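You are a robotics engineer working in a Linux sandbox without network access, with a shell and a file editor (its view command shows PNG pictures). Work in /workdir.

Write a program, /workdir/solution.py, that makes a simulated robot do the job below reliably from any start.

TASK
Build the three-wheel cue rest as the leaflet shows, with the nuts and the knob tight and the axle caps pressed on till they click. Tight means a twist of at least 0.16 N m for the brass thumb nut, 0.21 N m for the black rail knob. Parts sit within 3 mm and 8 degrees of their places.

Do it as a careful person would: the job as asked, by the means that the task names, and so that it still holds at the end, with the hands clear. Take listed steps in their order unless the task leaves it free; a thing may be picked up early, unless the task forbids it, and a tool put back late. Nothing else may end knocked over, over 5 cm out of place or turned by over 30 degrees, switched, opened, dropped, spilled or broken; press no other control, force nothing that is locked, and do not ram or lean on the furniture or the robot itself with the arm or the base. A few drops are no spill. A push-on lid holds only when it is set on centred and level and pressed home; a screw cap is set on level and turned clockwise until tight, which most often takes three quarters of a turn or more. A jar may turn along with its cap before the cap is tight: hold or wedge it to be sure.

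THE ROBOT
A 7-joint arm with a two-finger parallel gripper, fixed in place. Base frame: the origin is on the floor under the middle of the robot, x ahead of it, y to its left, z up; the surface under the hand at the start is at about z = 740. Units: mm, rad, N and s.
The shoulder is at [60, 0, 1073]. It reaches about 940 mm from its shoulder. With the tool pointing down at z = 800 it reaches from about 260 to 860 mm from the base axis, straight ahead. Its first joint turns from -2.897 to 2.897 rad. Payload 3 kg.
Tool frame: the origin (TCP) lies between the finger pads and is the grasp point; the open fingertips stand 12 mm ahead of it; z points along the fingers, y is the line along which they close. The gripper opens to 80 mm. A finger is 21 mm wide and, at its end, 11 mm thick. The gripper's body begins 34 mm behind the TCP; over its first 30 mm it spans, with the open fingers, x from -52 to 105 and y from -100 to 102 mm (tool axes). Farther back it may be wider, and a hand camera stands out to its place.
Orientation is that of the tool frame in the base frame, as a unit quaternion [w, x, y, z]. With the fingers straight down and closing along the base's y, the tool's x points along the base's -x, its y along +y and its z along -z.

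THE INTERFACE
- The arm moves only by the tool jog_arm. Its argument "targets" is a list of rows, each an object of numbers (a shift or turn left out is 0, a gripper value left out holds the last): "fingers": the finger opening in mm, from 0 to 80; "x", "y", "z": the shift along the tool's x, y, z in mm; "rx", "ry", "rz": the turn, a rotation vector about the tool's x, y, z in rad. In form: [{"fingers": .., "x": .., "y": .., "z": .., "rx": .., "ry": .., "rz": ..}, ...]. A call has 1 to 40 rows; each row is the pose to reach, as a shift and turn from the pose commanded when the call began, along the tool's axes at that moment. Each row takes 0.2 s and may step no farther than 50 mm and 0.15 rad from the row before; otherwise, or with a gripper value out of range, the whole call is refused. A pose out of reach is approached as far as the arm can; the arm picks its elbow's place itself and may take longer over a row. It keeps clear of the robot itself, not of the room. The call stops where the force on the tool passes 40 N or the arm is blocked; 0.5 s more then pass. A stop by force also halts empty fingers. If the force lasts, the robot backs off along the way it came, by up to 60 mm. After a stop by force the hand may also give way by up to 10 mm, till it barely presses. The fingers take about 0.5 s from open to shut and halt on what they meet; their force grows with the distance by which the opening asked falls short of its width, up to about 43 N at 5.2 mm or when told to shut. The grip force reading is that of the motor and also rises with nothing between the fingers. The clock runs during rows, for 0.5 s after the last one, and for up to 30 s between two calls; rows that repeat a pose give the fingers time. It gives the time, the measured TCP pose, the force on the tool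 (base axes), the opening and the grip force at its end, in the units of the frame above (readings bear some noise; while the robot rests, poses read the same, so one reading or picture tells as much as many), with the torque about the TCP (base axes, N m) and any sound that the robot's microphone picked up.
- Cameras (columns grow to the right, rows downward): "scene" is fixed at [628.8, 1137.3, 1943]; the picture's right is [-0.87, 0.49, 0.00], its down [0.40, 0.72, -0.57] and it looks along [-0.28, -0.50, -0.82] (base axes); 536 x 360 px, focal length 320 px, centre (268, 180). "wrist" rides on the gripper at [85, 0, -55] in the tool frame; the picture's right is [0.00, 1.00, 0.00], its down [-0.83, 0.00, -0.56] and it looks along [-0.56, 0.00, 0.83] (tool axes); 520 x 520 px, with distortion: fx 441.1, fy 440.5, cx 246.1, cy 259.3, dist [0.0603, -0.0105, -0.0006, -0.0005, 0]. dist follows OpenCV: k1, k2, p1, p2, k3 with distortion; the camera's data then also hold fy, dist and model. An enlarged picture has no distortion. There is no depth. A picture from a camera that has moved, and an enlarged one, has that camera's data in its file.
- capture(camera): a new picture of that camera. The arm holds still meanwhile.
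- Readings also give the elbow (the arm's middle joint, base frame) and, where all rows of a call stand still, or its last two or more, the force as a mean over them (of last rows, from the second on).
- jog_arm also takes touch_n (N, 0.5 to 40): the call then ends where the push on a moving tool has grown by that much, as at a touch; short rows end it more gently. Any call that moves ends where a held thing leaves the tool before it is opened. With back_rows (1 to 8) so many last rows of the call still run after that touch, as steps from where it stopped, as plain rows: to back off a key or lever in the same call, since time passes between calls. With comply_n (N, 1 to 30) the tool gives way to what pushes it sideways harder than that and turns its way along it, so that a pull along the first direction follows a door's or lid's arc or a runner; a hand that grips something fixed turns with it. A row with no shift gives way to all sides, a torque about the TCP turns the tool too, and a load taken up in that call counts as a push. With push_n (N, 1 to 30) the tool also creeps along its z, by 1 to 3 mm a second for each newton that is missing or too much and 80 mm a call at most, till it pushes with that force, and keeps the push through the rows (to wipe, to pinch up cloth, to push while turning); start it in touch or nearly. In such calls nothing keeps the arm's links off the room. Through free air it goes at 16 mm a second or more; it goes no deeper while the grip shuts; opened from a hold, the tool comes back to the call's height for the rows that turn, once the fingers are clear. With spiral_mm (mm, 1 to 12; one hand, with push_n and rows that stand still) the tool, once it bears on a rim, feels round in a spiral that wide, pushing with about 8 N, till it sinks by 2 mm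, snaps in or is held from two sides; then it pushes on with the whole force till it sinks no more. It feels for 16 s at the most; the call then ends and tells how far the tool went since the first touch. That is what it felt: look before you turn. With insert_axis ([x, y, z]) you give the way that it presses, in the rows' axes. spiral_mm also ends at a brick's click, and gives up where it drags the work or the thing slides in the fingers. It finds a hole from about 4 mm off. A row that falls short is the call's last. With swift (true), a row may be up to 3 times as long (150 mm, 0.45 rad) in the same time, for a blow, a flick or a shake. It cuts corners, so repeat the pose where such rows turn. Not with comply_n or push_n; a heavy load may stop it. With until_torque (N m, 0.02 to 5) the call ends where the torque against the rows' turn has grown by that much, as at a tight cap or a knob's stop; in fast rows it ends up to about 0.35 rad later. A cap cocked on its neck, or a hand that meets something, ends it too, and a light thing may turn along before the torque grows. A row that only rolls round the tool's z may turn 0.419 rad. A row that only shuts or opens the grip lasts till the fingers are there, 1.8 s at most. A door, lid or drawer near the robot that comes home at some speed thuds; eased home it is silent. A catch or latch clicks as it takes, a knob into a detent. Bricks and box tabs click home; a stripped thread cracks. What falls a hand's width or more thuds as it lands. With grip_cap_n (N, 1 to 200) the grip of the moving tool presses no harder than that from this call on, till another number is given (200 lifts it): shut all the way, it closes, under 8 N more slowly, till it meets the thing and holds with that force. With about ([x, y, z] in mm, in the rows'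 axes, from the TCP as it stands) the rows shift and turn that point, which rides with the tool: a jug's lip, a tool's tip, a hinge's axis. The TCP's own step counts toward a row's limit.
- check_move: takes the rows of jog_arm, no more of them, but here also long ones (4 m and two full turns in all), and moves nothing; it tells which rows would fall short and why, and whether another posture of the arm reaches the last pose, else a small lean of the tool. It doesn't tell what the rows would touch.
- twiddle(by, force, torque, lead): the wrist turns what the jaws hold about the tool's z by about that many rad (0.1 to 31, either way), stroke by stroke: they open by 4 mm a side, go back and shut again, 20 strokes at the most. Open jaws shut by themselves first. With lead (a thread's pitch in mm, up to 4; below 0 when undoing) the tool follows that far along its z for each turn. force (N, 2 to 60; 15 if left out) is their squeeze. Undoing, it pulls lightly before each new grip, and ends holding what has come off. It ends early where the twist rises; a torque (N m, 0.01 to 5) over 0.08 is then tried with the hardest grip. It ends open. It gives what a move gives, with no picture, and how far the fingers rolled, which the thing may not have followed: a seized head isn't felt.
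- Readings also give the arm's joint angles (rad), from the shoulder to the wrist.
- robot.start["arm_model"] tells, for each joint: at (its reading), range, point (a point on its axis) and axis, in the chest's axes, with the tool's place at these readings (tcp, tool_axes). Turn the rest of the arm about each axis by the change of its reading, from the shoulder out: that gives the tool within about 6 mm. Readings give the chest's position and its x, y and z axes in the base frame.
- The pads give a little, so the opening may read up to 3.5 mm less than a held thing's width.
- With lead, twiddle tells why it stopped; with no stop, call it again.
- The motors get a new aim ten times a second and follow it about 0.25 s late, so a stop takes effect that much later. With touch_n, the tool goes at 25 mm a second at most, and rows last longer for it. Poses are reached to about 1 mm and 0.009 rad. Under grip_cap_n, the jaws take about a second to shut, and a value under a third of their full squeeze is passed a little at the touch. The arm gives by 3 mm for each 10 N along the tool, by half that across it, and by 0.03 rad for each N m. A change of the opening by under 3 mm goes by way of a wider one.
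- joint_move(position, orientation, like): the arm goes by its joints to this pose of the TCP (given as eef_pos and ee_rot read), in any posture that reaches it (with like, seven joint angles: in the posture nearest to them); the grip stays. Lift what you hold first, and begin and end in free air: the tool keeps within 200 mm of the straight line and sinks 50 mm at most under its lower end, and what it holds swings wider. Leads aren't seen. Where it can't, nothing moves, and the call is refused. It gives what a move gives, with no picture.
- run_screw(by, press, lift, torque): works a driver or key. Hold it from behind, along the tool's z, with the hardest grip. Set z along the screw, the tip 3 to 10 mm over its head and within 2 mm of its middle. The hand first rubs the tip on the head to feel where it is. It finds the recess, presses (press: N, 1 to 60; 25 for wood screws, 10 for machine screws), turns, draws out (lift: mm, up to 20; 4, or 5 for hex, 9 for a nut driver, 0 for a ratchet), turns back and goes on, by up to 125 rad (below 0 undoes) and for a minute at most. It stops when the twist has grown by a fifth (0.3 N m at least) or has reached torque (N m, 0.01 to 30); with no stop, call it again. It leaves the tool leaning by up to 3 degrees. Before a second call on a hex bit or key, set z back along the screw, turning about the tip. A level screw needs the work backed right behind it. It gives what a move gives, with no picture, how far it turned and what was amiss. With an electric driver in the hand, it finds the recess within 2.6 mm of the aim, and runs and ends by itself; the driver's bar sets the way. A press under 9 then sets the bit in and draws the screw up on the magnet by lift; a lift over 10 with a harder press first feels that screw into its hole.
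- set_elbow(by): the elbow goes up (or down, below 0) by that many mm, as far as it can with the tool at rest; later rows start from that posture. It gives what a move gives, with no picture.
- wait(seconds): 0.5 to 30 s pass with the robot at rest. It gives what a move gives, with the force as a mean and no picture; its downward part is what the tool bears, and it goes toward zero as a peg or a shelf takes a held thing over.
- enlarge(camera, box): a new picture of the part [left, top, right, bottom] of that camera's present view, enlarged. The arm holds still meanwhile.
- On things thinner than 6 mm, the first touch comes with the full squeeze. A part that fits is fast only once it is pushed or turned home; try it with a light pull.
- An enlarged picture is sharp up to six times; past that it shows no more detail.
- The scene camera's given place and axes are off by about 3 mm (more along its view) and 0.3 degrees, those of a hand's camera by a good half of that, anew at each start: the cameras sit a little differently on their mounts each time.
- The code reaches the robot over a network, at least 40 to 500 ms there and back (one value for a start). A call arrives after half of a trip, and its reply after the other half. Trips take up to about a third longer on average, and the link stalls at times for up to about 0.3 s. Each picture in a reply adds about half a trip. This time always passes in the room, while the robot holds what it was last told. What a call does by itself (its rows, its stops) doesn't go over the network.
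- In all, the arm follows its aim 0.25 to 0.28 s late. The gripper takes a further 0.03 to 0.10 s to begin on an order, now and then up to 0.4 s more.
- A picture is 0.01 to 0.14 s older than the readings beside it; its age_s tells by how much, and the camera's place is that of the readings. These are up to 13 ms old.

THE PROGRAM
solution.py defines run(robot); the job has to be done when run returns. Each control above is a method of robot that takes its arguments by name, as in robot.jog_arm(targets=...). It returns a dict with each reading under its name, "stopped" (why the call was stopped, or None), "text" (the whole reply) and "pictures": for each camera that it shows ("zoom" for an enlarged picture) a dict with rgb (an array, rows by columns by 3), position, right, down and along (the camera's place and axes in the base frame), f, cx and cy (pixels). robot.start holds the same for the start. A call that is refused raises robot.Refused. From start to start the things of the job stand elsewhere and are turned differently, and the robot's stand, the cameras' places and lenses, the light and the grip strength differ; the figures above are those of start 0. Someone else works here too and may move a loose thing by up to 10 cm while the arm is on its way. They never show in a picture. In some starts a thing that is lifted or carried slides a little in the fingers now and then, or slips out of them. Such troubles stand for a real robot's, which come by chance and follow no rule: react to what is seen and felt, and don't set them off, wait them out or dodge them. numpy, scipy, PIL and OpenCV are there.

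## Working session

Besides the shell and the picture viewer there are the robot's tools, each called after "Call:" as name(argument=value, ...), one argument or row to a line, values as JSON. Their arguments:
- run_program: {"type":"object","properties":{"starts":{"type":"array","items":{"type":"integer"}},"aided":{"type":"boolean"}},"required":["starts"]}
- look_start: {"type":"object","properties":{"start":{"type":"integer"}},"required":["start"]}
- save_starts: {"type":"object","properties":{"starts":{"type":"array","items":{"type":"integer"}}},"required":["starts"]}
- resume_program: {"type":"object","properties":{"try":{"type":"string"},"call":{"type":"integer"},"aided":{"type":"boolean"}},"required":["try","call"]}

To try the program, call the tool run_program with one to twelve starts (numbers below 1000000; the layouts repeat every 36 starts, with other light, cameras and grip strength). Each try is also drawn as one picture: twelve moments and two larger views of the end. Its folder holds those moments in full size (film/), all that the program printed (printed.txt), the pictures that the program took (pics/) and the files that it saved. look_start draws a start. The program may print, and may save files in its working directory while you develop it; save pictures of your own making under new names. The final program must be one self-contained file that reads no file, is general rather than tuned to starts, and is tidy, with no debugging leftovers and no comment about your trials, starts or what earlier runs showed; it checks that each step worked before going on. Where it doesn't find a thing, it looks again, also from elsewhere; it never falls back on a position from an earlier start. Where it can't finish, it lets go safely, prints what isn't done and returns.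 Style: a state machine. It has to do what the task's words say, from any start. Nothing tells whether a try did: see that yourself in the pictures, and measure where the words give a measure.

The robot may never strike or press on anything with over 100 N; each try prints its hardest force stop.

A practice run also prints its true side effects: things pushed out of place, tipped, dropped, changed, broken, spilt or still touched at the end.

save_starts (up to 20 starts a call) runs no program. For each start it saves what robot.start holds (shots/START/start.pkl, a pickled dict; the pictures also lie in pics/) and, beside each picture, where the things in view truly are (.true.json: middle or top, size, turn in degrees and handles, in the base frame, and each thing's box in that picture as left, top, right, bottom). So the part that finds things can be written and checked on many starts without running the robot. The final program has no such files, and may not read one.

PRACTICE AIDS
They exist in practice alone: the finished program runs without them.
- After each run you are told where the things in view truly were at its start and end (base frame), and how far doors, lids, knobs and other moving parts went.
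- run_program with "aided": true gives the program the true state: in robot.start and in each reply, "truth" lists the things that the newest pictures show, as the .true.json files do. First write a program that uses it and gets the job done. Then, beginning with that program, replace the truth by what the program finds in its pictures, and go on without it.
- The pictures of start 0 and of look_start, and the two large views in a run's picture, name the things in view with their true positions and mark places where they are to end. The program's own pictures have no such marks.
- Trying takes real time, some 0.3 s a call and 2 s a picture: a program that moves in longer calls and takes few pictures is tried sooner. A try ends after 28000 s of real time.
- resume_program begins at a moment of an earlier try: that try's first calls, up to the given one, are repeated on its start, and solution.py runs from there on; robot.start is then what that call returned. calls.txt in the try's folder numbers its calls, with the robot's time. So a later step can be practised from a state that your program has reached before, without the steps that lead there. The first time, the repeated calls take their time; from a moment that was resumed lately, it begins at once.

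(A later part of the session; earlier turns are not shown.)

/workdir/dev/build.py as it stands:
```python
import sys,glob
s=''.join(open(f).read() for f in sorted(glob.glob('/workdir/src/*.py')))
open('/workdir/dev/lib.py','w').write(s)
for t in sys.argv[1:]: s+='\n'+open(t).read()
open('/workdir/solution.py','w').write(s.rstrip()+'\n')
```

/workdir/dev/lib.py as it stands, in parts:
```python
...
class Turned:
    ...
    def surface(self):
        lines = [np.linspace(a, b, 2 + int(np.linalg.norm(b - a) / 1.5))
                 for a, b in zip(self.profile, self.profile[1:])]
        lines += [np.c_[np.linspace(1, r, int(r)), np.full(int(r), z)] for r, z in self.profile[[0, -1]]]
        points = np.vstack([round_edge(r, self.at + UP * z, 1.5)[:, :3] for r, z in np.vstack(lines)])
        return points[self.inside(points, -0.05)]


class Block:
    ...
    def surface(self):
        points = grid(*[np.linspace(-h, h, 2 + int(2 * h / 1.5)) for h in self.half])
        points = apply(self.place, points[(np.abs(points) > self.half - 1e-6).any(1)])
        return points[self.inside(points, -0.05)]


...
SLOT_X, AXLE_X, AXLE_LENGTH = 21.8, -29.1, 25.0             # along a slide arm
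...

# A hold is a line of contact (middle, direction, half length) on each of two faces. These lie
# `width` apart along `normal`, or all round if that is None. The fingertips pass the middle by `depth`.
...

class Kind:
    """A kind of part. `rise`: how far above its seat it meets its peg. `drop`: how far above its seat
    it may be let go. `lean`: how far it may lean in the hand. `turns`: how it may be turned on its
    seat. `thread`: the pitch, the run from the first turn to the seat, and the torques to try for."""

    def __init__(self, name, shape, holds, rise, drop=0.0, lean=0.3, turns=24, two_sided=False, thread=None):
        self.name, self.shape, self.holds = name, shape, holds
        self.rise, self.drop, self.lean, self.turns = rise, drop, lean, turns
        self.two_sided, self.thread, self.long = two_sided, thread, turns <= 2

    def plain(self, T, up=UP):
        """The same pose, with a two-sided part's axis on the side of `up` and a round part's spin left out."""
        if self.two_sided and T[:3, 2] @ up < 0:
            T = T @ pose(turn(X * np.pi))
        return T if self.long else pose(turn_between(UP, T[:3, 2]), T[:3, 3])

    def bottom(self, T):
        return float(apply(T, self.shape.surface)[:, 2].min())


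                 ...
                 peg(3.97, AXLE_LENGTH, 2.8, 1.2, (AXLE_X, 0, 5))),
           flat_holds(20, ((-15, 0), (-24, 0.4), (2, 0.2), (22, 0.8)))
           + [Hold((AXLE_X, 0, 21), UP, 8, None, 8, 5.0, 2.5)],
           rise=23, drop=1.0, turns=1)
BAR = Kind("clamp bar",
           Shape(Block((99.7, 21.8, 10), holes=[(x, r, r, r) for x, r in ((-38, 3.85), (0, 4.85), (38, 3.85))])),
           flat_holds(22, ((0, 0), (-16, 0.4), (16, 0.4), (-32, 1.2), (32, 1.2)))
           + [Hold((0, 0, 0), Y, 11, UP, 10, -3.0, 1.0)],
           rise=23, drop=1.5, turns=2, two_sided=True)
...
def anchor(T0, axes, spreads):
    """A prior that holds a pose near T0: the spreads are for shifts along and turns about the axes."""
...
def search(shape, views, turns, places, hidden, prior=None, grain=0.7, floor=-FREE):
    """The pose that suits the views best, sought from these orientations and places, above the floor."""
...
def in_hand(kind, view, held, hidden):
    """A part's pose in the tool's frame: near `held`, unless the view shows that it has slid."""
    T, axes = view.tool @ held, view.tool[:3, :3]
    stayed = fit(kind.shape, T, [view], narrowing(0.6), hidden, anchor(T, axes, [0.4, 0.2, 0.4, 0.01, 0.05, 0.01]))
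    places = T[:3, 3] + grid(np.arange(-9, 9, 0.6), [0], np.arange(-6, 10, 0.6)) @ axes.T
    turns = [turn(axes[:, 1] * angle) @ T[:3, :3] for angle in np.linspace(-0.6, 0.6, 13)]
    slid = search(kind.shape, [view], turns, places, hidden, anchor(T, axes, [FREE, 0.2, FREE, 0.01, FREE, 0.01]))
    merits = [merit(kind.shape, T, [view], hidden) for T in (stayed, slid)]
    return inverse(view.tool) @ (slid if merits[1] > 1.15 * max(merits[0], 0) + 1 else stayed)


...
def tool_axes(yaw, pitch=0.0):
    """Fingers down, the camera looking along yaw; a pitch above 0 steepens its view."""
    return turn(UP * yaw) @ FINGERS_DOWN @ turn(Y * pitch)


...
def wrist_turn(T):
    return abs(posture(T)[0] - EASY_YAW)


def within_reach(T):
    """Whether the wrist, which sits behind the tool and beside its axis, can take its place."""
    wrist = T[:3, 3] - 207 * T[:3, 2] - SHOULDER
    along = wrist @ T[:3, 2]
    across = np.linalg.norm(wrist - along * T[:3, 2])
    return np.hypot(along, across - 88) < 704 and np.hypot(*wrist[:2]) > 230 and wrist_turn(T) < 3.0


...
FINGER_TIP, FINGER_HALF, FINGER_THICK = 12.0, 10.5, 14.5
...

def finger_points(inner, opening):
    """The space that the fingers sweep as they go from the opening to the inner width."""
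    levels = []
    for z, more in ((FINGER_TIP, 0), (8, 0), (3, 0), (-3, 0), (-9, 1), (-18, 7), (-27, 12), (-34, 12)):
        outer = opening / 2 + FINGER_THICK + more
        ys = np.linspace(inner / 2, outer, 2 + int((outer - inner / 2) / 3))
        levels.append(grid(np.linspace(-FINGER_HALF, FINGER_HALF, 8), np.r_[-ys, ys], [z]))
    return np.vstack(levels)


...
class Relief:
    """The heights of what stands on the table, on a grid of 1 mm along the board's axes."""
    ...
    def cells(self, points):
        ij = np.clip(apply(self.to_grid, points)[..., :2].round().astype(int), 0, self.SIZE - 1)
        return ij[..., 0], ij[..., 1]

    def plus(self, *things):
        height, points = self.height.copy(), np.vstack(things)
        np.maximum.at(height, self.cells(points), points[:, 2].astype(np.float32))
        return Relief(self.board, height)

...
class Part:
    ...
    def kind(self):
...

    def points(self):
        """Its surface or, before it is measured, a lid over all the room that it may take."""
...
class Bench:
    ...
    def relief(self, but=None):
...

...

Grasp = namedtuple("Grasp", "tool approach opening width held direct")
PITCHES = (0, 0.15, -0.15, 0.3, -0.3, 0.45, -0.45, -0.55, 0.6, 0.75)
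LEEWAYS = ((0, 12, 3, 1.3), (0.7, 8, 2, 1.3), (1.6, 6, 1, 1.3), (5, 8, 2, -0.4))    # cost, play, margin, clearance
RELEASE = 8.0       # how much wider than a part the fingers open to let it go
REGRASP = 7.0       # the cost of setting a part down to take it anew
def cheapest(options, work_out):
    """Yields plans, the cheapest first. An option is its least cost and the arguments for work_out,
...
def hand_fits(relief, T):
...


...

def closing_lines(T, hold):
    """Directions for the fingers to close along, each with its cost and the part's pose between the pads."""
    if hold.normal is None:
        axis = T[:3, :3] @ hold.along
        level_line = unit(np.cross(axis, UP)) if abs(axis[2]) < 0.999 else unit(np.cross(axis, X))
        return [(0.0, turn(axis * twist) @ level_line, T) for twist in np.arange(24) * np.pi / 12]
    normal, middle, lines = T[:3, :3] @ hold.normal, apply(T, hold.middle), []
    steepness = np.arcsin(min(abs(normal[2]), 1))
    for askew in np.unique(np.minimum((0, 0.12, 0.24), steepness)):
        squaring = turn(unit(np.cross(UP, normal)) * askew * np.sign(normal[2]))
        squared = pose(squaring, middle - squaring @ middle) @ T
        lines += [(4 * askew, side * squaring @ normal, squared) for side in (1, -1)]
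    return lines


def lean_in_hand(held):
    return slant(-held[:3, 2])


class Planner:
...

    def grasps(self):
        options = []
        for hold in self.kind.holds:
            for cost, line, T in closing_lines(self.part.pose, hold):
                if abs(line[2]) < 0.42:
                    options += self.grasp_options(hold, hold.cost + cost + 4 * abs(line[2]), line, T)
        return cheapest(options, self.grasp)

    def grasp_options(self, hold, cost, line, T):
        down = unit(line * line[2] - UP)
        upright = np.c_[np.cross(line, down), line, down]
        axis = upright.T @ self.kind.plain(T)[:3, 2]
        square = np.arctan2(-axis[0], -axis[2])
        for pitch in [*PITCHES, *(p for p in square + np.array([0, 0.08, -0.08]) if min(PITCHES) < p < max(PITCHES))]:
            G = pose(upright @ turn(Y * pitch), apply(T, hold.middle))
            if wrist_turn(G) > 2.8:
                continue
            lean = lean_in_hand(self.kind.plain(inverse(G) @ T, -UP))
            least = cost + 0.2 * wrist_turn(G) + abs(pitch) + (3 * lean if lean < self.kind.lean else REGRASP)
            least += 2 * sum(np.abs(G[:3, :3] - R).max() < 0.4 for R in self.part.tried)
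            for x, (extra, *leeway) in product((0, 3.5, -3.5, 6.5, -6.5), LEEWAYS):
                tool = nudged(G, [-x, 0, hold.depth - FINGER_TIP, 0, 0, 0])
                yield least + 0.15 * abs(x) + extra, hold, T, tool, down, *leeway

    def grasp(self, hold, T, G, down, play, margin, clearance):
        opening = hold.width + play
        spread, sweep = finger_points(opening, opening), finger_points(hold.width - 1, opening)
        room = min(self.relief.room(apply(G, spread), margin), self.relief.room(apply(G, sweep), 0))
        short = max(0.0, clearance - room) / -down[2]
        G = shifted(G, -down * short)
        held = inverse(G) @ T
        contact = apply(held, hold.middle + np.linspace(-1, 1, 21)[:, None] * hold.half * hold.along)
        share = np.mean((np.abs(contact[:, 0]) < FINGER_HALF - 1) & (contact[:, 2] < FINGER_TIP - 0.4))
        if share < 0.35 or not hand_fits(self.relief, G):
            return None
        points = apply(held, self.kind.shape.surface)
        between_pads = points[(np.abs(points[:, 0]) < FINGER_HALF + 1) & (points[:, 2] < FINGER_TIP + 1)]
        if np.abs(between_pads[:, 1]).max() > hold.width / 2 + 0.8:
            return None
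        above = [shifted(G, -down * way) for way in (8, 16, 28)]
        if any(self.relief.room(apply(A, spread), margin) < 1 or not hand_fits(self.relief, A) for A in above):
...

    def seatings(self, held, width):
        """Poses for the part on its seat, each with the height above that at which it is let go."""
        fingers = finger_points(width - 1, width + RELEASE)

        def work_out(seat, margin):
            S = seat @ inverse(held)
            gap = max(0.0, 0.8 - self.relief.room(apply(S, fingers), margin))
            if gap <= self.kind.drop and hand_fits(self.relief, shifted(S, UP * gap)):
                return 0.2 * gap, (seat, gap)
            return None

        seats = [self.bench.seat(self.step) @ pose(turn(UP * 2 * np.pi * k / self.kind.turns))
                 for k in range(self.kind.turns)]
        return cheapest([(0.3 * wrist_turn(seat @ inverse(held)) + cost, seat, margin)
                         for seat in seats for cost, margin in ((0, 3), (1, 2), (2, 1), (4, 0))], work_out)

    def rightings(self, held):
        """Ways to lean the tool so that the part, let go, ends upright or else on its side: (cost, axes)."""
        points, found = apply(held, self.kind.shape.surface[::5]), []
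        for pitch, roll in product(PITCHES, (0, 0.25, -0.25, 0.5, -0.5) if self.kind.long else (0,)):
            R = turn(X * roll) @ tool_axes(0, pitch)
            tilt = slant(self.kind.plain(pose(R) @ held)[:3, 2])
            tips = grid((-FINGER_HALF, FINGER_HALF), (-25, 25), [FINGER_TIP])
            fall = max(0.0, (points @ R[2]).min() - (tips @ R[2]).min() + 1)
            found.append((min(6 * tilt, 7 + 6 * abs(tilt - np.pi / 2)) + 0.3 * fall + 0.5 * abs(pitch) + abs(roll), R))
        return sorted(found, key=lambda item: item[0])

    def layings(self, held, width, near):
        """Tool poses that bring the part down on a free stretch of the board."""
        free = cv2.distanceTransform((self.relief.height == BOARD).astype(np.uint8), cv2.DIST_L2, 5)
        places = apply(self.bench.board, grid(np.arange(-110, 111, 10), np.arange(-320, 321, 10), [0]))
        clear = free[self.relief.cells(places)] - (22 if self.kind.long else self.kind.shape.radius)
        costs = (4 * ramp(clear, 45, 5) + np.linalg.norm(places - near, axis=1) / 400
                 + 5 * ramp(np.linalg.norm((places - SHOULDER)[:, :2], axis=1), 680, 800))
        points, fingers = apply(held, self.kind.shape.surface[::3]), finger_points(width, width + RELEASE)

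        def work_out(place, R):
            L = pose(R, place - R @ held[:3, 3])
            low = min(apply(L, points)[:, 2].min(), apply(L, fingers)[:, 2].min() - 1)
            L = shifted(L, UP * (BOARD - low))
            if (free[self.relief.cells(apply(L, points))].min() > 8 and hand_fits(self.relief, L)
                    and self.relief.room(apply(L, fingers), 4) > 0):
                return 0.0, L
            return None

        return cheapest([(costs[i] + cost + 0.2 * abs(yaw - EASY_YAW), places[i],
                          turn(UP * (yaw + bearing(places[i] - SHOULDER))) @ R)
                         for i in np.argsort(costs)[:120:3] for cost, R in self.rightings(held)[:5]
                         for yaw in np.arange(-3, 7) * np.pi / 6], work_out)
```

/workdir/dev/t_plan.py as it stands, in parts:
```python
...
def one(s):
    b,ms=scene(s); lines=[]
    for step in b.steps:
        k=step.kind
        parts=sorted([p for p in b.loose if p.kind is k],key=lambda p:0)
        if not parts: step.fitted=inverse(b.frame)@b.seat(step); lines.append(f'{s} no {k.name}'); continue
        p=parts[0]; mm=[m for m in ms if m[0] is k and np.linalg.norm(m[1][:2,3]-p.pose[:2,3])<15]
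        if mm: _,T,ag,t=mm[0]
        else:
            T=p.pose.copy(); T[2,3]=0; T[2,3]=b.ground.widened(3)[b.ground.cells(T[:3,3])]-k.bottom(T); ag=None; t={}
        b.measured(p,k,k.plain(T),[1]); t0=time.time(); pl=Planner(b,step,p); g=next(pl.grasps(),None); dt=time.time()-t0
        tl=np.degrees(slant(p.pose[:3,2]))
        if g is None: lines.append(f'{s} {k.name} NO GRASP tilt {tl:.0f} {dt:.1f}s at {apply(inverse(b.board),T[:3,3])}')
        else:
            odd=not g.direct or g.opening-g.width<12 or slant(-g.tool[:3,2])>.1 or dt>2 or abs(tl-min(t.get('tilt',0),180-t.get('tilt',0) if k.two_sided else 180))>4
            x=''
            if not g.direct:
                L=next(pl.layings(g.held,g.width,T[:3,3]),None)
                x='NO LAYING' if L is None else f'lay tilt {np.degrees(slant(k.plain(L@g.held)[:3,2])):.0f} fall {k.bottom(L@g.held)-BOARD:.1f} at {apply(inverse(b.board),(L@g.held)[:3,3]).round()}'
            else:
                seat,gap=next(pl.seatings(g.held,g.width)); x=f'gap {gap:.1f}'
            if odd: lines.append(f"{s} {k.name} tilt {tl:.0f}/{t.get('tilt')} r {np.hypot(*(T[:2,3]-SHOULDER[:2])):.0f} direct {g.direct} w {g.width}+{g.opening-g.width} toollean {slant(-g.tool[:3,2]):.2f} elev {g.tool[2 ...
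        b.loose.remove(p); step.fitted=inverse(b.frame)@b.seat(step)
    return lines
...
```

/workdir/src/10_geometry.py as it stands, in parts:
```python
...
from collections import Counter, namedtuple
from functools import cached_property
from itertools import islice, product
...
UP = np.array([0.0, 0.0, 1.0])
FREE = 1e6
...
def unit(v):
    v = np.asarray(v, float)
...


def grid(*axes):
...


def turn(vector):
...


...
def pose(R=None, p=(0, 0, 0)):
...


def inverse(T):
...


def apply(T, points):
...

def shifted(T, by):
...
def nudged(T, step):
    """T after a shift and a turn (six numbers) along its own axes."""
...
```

View /workdir/tmp/a.jpg

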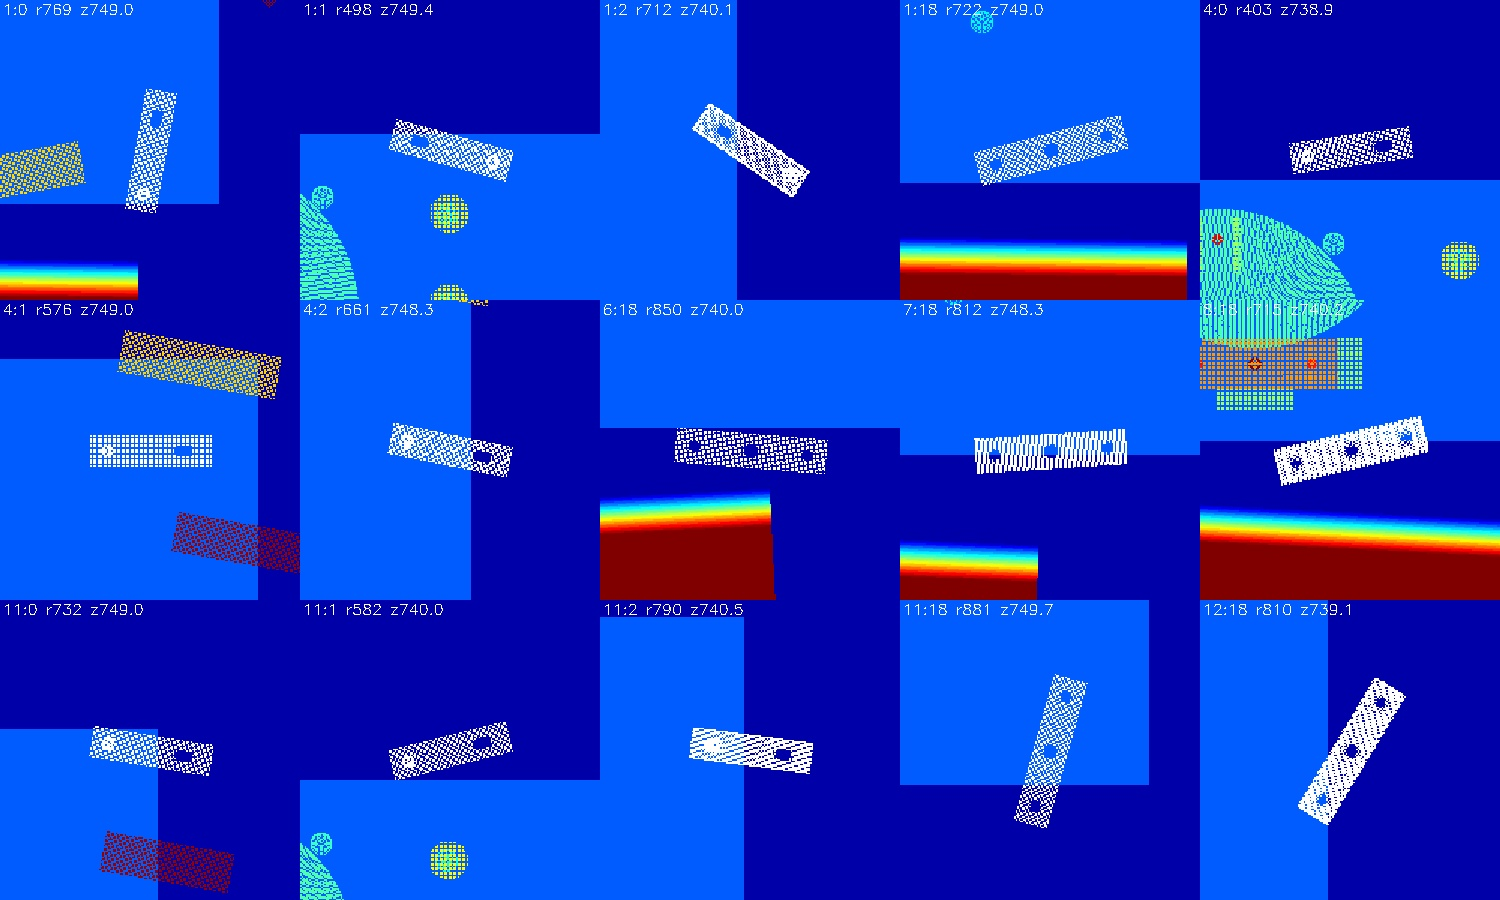

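```bash
cd /workdir && cat > dev/ed.py <<'EOF'
import glob
def sub(a,b,path=None):
    hits=[p for p in ([path] if path else sorted(glob.glob('/workdir/src/*.py'))) if a in open(p).read()]
    assert len(hits)==1 and open(hits[0]).read().count(a)==1,(hits,a)
    s=open(hits[0]).read(); open(hits[0],'w').write(s.replace(a,b))
def cut(a,z,b):
    """replace from a up to (not including) z"""
    hits=[p for p in sorted(glob.glob('/workdir/src/*.py')) if a in open(p).read()]
    assert len(hits)==1 and open(hits[0]).read().count(a)==1,(hits,a)
    s=open(hits[0]).read(); i=s.index(a); j=s.index(z,i+1) if z else len(s); open(hits[0],'w').write(s[:i]+b+s[j:])
EOF
python3 - <<'EOF'
import sys; sys.path.insert(0,'dev')
from ed import *
sub("from functools import cached_property","from functools import cache, cached_property")
sub("def finger_points(inner, opening):","@cache\ndef finger_points(inner, opening):")
cut("# A hold is a line","class Kind:",'''# A hold: the pads close round an `axis`, or along a `normal` across it, on faces `width` apart. They may
# bear on the points of `patch`, at best on `full` of them. The fingertips pass the `middle` by `depth`.
Hold = namedtuple("Hold", "middle axis normal width depth patch full cost")
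X, Y = np.eye(3)[:2]


def round_hold(z, half, width, depth, x=0, cost=0.0):
    return [Hold((x, 0, z), UP, None, width, depth, grid([x], [0], z + np.linspace(-half, half, 21)), 21, cost)]


def flat_holds(length, normal, width, height, depth, places):
    along, across = grid(np.arange(0.5 - length / 2, length / 2), np.arange(0.5 - height / 2, height / 2)).T
    patch = np.outer(along, X) + np.outer(across, np.cross(X, normal))
    return [Hold((x, 0, 0), X, normal, width, depth, patch, 190, cost) for x, cost in places]


''')
sub('''           flat_holds(20, ((-15, 0), (-24, 0.4), (2, 0.2), (22, 0.8)))
           + [Hold((AXLE_X, 0, 21), UP, 8, None, 8, 5.0, 2.5)],
           rise=23, drop=1.0, turns=1)''','''           flat_holds(80, Y, 20, 10, 3.0, ((-15, 0), (-28, 0.6), (4, 0.8), (24, 1.4)))
           + round_hold(21, 8, 8, 5.0, x=AXLE_X, cost=2.5),
           rise=23, drop=3.0, turns=1)''')
sub('''           flat_holds(22, ((0, 0), (-16, 0.4), (16, 0.4), (-32, 1.2), (32, 1.2)))
           + [Hold((0, 0, 0), Y, 11, UP, 10, -3.0, 1.0)],''','''           flat_holds(100, Y, 22, 10, 3.0, ((0, 0), (-18, 0.6), (18, 0.6), (-36, 2), (36, 2)))
           + flat_holds(100, UP, 10, 22, -3.0, ((0, 1),)),''')
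sub('''        height, points = self.height.copy(), np.vstack(things)
        np.maximum.at(height, self.cells(points), points[:, 2].astype(np.float32))
        return Relief(self.board, height)''','''        height, points = self.height.copy(), np.vstack(things)
        np.maximum.at(height, self.cells(points), points[:, 2].astype(np.float32))
        return Relief(self.board, cv2.morphologyEx(height, cv2.MORPH_CLOSE, np.ones((3, 3), np.uint8)))''')
cut("def closing_lines(","def lean_in_hand",'''def closing_lines(T, hold):
    """Directions for the fingers to close along, each with its cost."""
    axis = T[:3, :3] @ hold.axis
    if hold.normal is None:
        level_line = unit(np.cross(axis, UP if abs(axis[2]) < 0.999 else X))
        return [(0.0, turn(axis * twist) @ level_line) for twist in np.arange(24) * np.pi / 12]
    return [(3 * abs(askew) + 20 * askew ** 2, side * turn(axis * askew) @ T[:3, :3] @ hold.normal)
            for askew in np.arange(-3, 4) * 0.12 for side in (1, -1)]


''')
cut("    def grasps(self):","    def seatings(",'''    def grasps(self):
        """Ways to take the part, the best first."""
        options = [option for hold in self.kind.holds for cost, line in closing_lines(self.part.pose, hold)
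                   if abs(line[2]) < 0.42 for option in self.grasp_options(hold, cost, line)]
        return cheapest(options, self.grasp)

    def grasp_options(self, hold, cost, line):
        T, down = self.kind.plain(self.part.pose), unit(line * line[2] - UP)
        upright = np.c_[np.cross(line, down), line, down]
        axis = upright.T @ T[:3, 2]
        square = np.arctan2(-axis[0], -axis[2])
        for pitch in [*PITCHES, *(p for p in square + np.array([0, 0.08, -0.08]) if min(PITCHES) < p < max(PITCHES))]:
            G = pose(upright @ turn(Y * pitch), apply(T, hold.middle))
            G = nudged(G, [0, 0, hold.depth - FINGER_TIP, 0, 0, 0])
            if not within_reach(G) or not hand_fits(self.relief, shifted(G, UP * 7)):
                continue
            held = self.kind.plain(inverse(G) @ T, -UP)
            lean, direct = lean_in_hand(held), self.is_square(held, hold.width)
            least = cost + hold.cost + 3 * abs(line[2]) + 0.2 * wrist_turn(G) + abs(pitch)
            least += 3 * lean if direct else REGRASP + 6 * max(0.0, lean - max(PITCHES)) ** 0.5
            least += 2 * sum(np.abs(G[:3, :3] - R).max() < 0.4 for R in self.part.tried)
            for x, (extra, *leeway) in product((0, 3.5, -3.5, 6.5, -6.5), LEEWAYS):
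                yield least + 0.15 * abs(x) + extra, hold, shifted(G, -x * G[:3, 0]), down, direct, *leeway

    def grasp(self, hold, G, down, direct, play, margin, clearance):
        opening = hold.width + play
        spread, sweep = finger_points(opening, opening), finger_points(hold.width - 1, opening)
        room = min(self.relief.room(apply(G, spread), margin), self.relief.room(apply(G, sweep), 0))
        short = max(0.0, clearance - room) / -down[2]
        G = shifted(G, -down * short)
        held = inverse(G) @ self.kind.plain(self.part.pose)
        x, _, z = apply(held, hold.patch).T
        share = np.sum((np.abs(x) < FINGER_HALF - 1) & (z < FINGER_TIP - 0.4)) / hold.full
        if share < 0.3 or not hand_fits(self.relief, G):
            return None
        x, y, z = apply(held, self.kind.shape.surface).T
        if np.abs(y[(np.abs(x) < FINGER_HALF + 1) & (z < FINGER_TIP + 1)]).max() > hold.width / 2 + 1.3:
            return None
        above = [shifted(G, -down * way) for way in (8, 16, 28)]
        if any(self.relief.room(apply(A, spread), margin) < 1 or not hand_fits(self.relief, A) for A in above):
            return None
        cost = 0.3 * short + 6 * max(0.0, 0.7 - share)
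        if not self.can_mount(held, hold.width):
            cost += self.rightings(held)[0][0] + REGRASP * direct
        return cost, Grasp(G, down, opening, hold.width, held)

    def is_square(self, held, width):
        """Whether the part sits in the hand as it must to be mounted."""
        return lean_in_hand(held) < self.kind.lean and abs(held[1, 2]) < 0.13 and width == self.kind.holds[0].width

    def can_mount(self, held, width):
        held = self.kind.plain(held, -UP)
        if not self.is_square(held, width):
            return False
        key = tuple(np.r_[held[:3, 3], held[:3, 2] * 30, held[:3, 0] * self.kind.long].round())
        if key not in self.mountable:
            self.mountable[key] = any(self.seatings(held, width))
        return self.mountable[key]

''')
sub('"tool approach opening width held direct"','"tool approach opening width held"')
cut("    def rightings(","    def layings(",'''    def rightings(self, held):
        """Ways to lean the tool so that the part, let go, ends upright or else on its side: (cost, axes)."""
        leans = LEANS if self.kind.long else LEANS[:len(PITCHES)]
        ups = np.array([R[2] for _, R in leans]).T
        rises = held[:3, 2] @ ups
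        tilts = np.arccos(np.clip(np.abs(rises) if self.kind.two_sided else rises, -1, 1))
        tips = grid((-FINGER_HALF, FINGER_HALF), (-25, 25), [FINGER_TIP])
        falls = np.maximum((apply(held, self.kind.shape.surface[::5]) @ ups).min(0) - (tips @ ups).min(0) + 1, 0)
        costs = np.minimum(6 * tilts, 7 + 6 * np.abs(tilts - np.pi / 2)) + 0.3 * falls
        return sorted([(cost + more, R) for cost, (more, R) in zip(costs, leans)], key=lambda item: item[0])

''')
sub("LEEWAYS =","""LEANS = [(0.5 * abs(pitch) + abs(roll), turn(X * roll) @ tool_axes(0, pitch))
         for roll in (0, 0.15, -0.15, 0.3, -0.3, 0.5, -0.5) for pitch in PITCHES]
LEEWAYS =""")
sub('''    turns = [turn(axes[:, 1] * angle) @ T[:3, :3] for angle in np.linspace(-0.6, 0.6, 13)]
    slid = search(kind.shape, [view], turns, places, hidden, anchor(T, axes, [FREE, 0.2, FREE, 0.01, FREE, 0.01]))''',
'''    turns = [turn(axes[:, 1] * pitch) @ turn(axes[:, 0] * roll) @ T[:3, :3] for pitch in np.linspace(-0.6, 0.6, 13)
             for roll in (np.linspace(-0.36, 0.36, 7) if kind.long else [0])]
    sliding = anchor(T, axes, [FREE, 0.3, FREE, FREE if kind.long else 0.02, FREE, 0.02])
    slid = search(kind.shape, [view], turns, places, hidden, sliding)''')
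s=open('dev/t_plan.py').read().replace("            odd=not g.direct","            direct=pl.can_mount(g.held,g.width); odd=not direct").replace("g.direct","direct").replace("pl.seatings(g.held,","pl.seatings(k.plain(g.held,-UP),").replace("lean_in_hand(g.held)","lean_in_hand(k.plain(g.held,-UP))")
open('dev/t_plan.py','w').write(s)
EOF
python3 dev/build.py; export OMP_NUM_THREADS=1 OPENBLAS_NUM_THREADS=1; time python3 dev/t_plan.py | cut -c1-190
```

```text
0 slide arm tilt 0/None r 798 direct True w 20+12 toollean 0.19 elev -0.12 lean 0.19 H [24.4  0.   9.8] 0.4s gap 2.0
0 rail knob tilt 41/42 r 392 direct True w 34+12 toollean 0.72 elev -0.00 lean 0.00 H [0.  0.  9.1] 0.1s gap 0.0
1 slide arm tilt 11/11 r 712 direct True w 20+12 toollean 0.19 elev -0.10 lean 0.00 H [15.  0.  9.] 0.5s gap 0.0
1 clamp bar tilt 0/0 r 722 direct True w 22+12 toollean 0.14 elev -0.12 lean 0.14 H [39.1 -0.  16. ] 0.4s gap 0.0
2 slide arm tilt 15/16 r 586 direct True w 20+12 toollean 0.26 elev -0.24 lean 0.00 H [4.1 0.  9.5] 0.6s gap 2.3
2 slide arm tilt 0/0 r 697 direct False w 8+12 toollean 0.00 elev -0.00 lean 0.00 H [-1.8 29.  28. ] 1.2s lay tilt 0 fall 0.0 at [-40. 280.   5.]
2 slide arm tilt 12/12 r 528 direct True w 20+12 toollean 0.21 elev -0.02 lean 0.00 H [15.  0.  9.] 0.7s gap 0.0
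2 spacer tilt 0/None r 688 direct True w 15+6 toollean 0.00 elev 0.00 lean 0.00 H [0.  0.  9.6] 0.2s gap 0.0
3 slide arm tilt 11/11 r 798 direct False w 8+12 toollean 0.20 elev -0.14 lean 0.29 H [-12.3  22.   32.6] 0.4s lay tilt 1 fall -0.0 at [-50. 280.   5.]
4 slide arm tilt 0/0 r 403 direct False w 8+12 toollean 0.00 elev -0.00 lean 0.00 H [-22.9  17.9  28. ] 1.0s lay tilt 0 fall 0.0 at [ 30. 240.   5.]
4 wheel tilt 25/29 r 385 direct True w 26+12 toollean 0.35 elev -0.11 lean 0.08 H [0.4 0.  9.9] 0.4s gap 0.0
5 slide arm tilt 0/0 r 832 direct False w 8+12 toollean 0.15 elev -0.00 lean 0.15 H [-18.   19.7  31. ] 0.1s lay tilt 0 fall -0.0 at [  70. -140.    5.]
5 slide arm tilt 30/30 r 832 direct False w 8+12 toollean 0.20 elev -0.13 lean 0.66 H [  6.5 -28.   28.5] 0.1s lay tilt 6 fall 0.0 at [  70. -140.    7.]
5 thumb nut tilt 55/55 r 768 direct False w 26+12 toollean 0.15 elev -0.00 lean 1.10 H [6.3 0.  6.9] 0.1s lay tilt 32 fall -0.0 at [  70. -140.   11.]
5 spacer tilt 0/0 r 748 direct True w 15+8 toollean 0.15 elev -0.01 lean 0.14 H [ 3.6 -0.  10. ] 0.1s gap 0.0
5 wheel tilt 38/38 r 459 direct True w 26+12 toollean 0.45 elev 0.00 lean 0.22 H [0.5 0.  9.7] 0.2s gap 0.0
5 axle cap tilt 91/90 r 519 direct False w 15+6 toollean 0.75 elev -0.00 lean 0.83 H [-4.1  0.   9.7] 0.2s lay tilt 16 fall 3.3 at [ -80. -290.   11.]
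6 slide arm tilt 15/15 r 727 direct True w 20+12 toollean 0.26 elev 0.23 lean 0.00 H [-15.   0.   9.] 0.3s gap 0.0
6 slide arm tilt 0/None r 810 direct True w 20+12 toollean 0.12 elev -0.12 lean 0.12 H [-28.   -0.   11.9] 0.6s gap 0.0
6 axle cap tilt 180/180 r 808 direct False w 15+12 toollean 0.30 elev -0.00 lean 2.84 H [ 0.2 -0.  10.8] 0.3s lay tilt 120 fall 0.7 at [  10. -190.    9.]
6 clamp bar NO GRASP tilt 0 0.1s at [155.982 214.985  -3.918]
7 spacer tilt 0/0 r 750 direct True w 15+8 toollean 0.08 elev 0.00 lean 0.08 H [ 3.4  0.  10.4] 0.3s gap 0.0
7 axle cap tilt 0/None r 740 direct False w 15+8 toollean 0.15 elev -0.00 lean 0.15 H [ 6.8 -0.  12.1] 0.2s lay tilt 0 fall 0.0 at [  60. -190.    5.]
7 clamp bar tilt 3/0 r 812 direct False w 22+12 toollean 0.18 elev -0.18 lean 0.24 H [ 6.5  0.  13.9] 0.3s lay tilt 5 fall 0.0 at [-30. 240.   6.]
8 slide arm tilt 12/13 r 658 direct True w 20+12 toollean 0.19 elev 0.18 lean 0.08 H [14.9  0.   8.1] 0.5s gap 0.0
8 thumb nut tilt 60/59 r 688 direct False w 26+6 toollean 0.00 elev -0.00 lean 1.04 H [ 2.7 -0.   9.9] 0.1s lay tilt 28 fall -0.0 at [  70. -130.   10.]
8 wheel tilt 45/44 r 684 direct False w 26+12 toollean 0.30 elev -0.00 lean 0.48 H [0.  0.  8.7] 0.1s lay tilt 10 fall 0.3 at [  80. -140.    7.]
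8 clamp bar NO GRASP tilt 19 0.2s at [146.869  64.215   3.125]
8 rail knob tilt 6/6 r 616 direct True w 34+12 toollean 0.11 elev 0.11 lean 0.00 H [ 0.  -0.   9.5] 0.3s gap 0.0
9 slide arm tilt 0/None r 836 direct True w 20+12 toollean 0.15 elev 0.00 lean 0.15 H [-27.6  -0.   14. ] 0.2s gap 0.0
9 spacer tilt 89/90 r 754 direct False w 15+8 toollean 0.75 elev -0.00 lean 0.80 H [-3.5 -0.   9.6] 0.2s lay tilt 14 fall 4.7 at [  80. -290.   10.]
9 axle cap tilt 1/0 r 445 direct True w 15+8 toollean 0.01 elev -0.01 lean 0.00 H [-6.5 -0.   9.3] 0.4s gap 0.0
10 slide arm tilt 0/None r 640 direct True w 20+8 toollean 0.00 elev 0.00 lean 0.00 H [24.  0.  9.] 0.6s gap 2.8
11 slide arm tilt 0/0 r 582 direct False w 8+12 toollean 0.00 elev -0.00 lean 0.00 H [-25.4  14.2  28. ] 1.5s lay tilt 0 fall 0.0 at [-70. 240.   5.]
11 spacer NO GRASP tilt 0 0.3s at [ 148.388 -213.996   -4.247]
11 clamp bar NO GRASP tilt 0 0.1s at [118.375 284.706   5.755]
12 slide arm tilt 0/0 r 853 direct False w 8+12 toollean 0.45 elev -0.00 lean 0.45 H [ 16.1 -28.   22.5] 0.1s lay tilt 0 fall -0.0 at [ -40. -170.    5.]
12 spacer tilt 0/0 r 754 direct True w 15+12 toollean 0.15 elev -0.00 lean 0.15 H [ 3.6 -0.  10.3] 0.2s gap 0.0
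12 clamp bar tilt 13/10 r 810 direct False w 22+8 toollean 0.15 elev -0.15 lean 0.37 H [35.9  0.   7.6] 0.4s lay tilt 5 fall 1.3 at [-70. 240.  10.]
real	0m42.167s
user	1m17.242s
sys	0m0.519s
```

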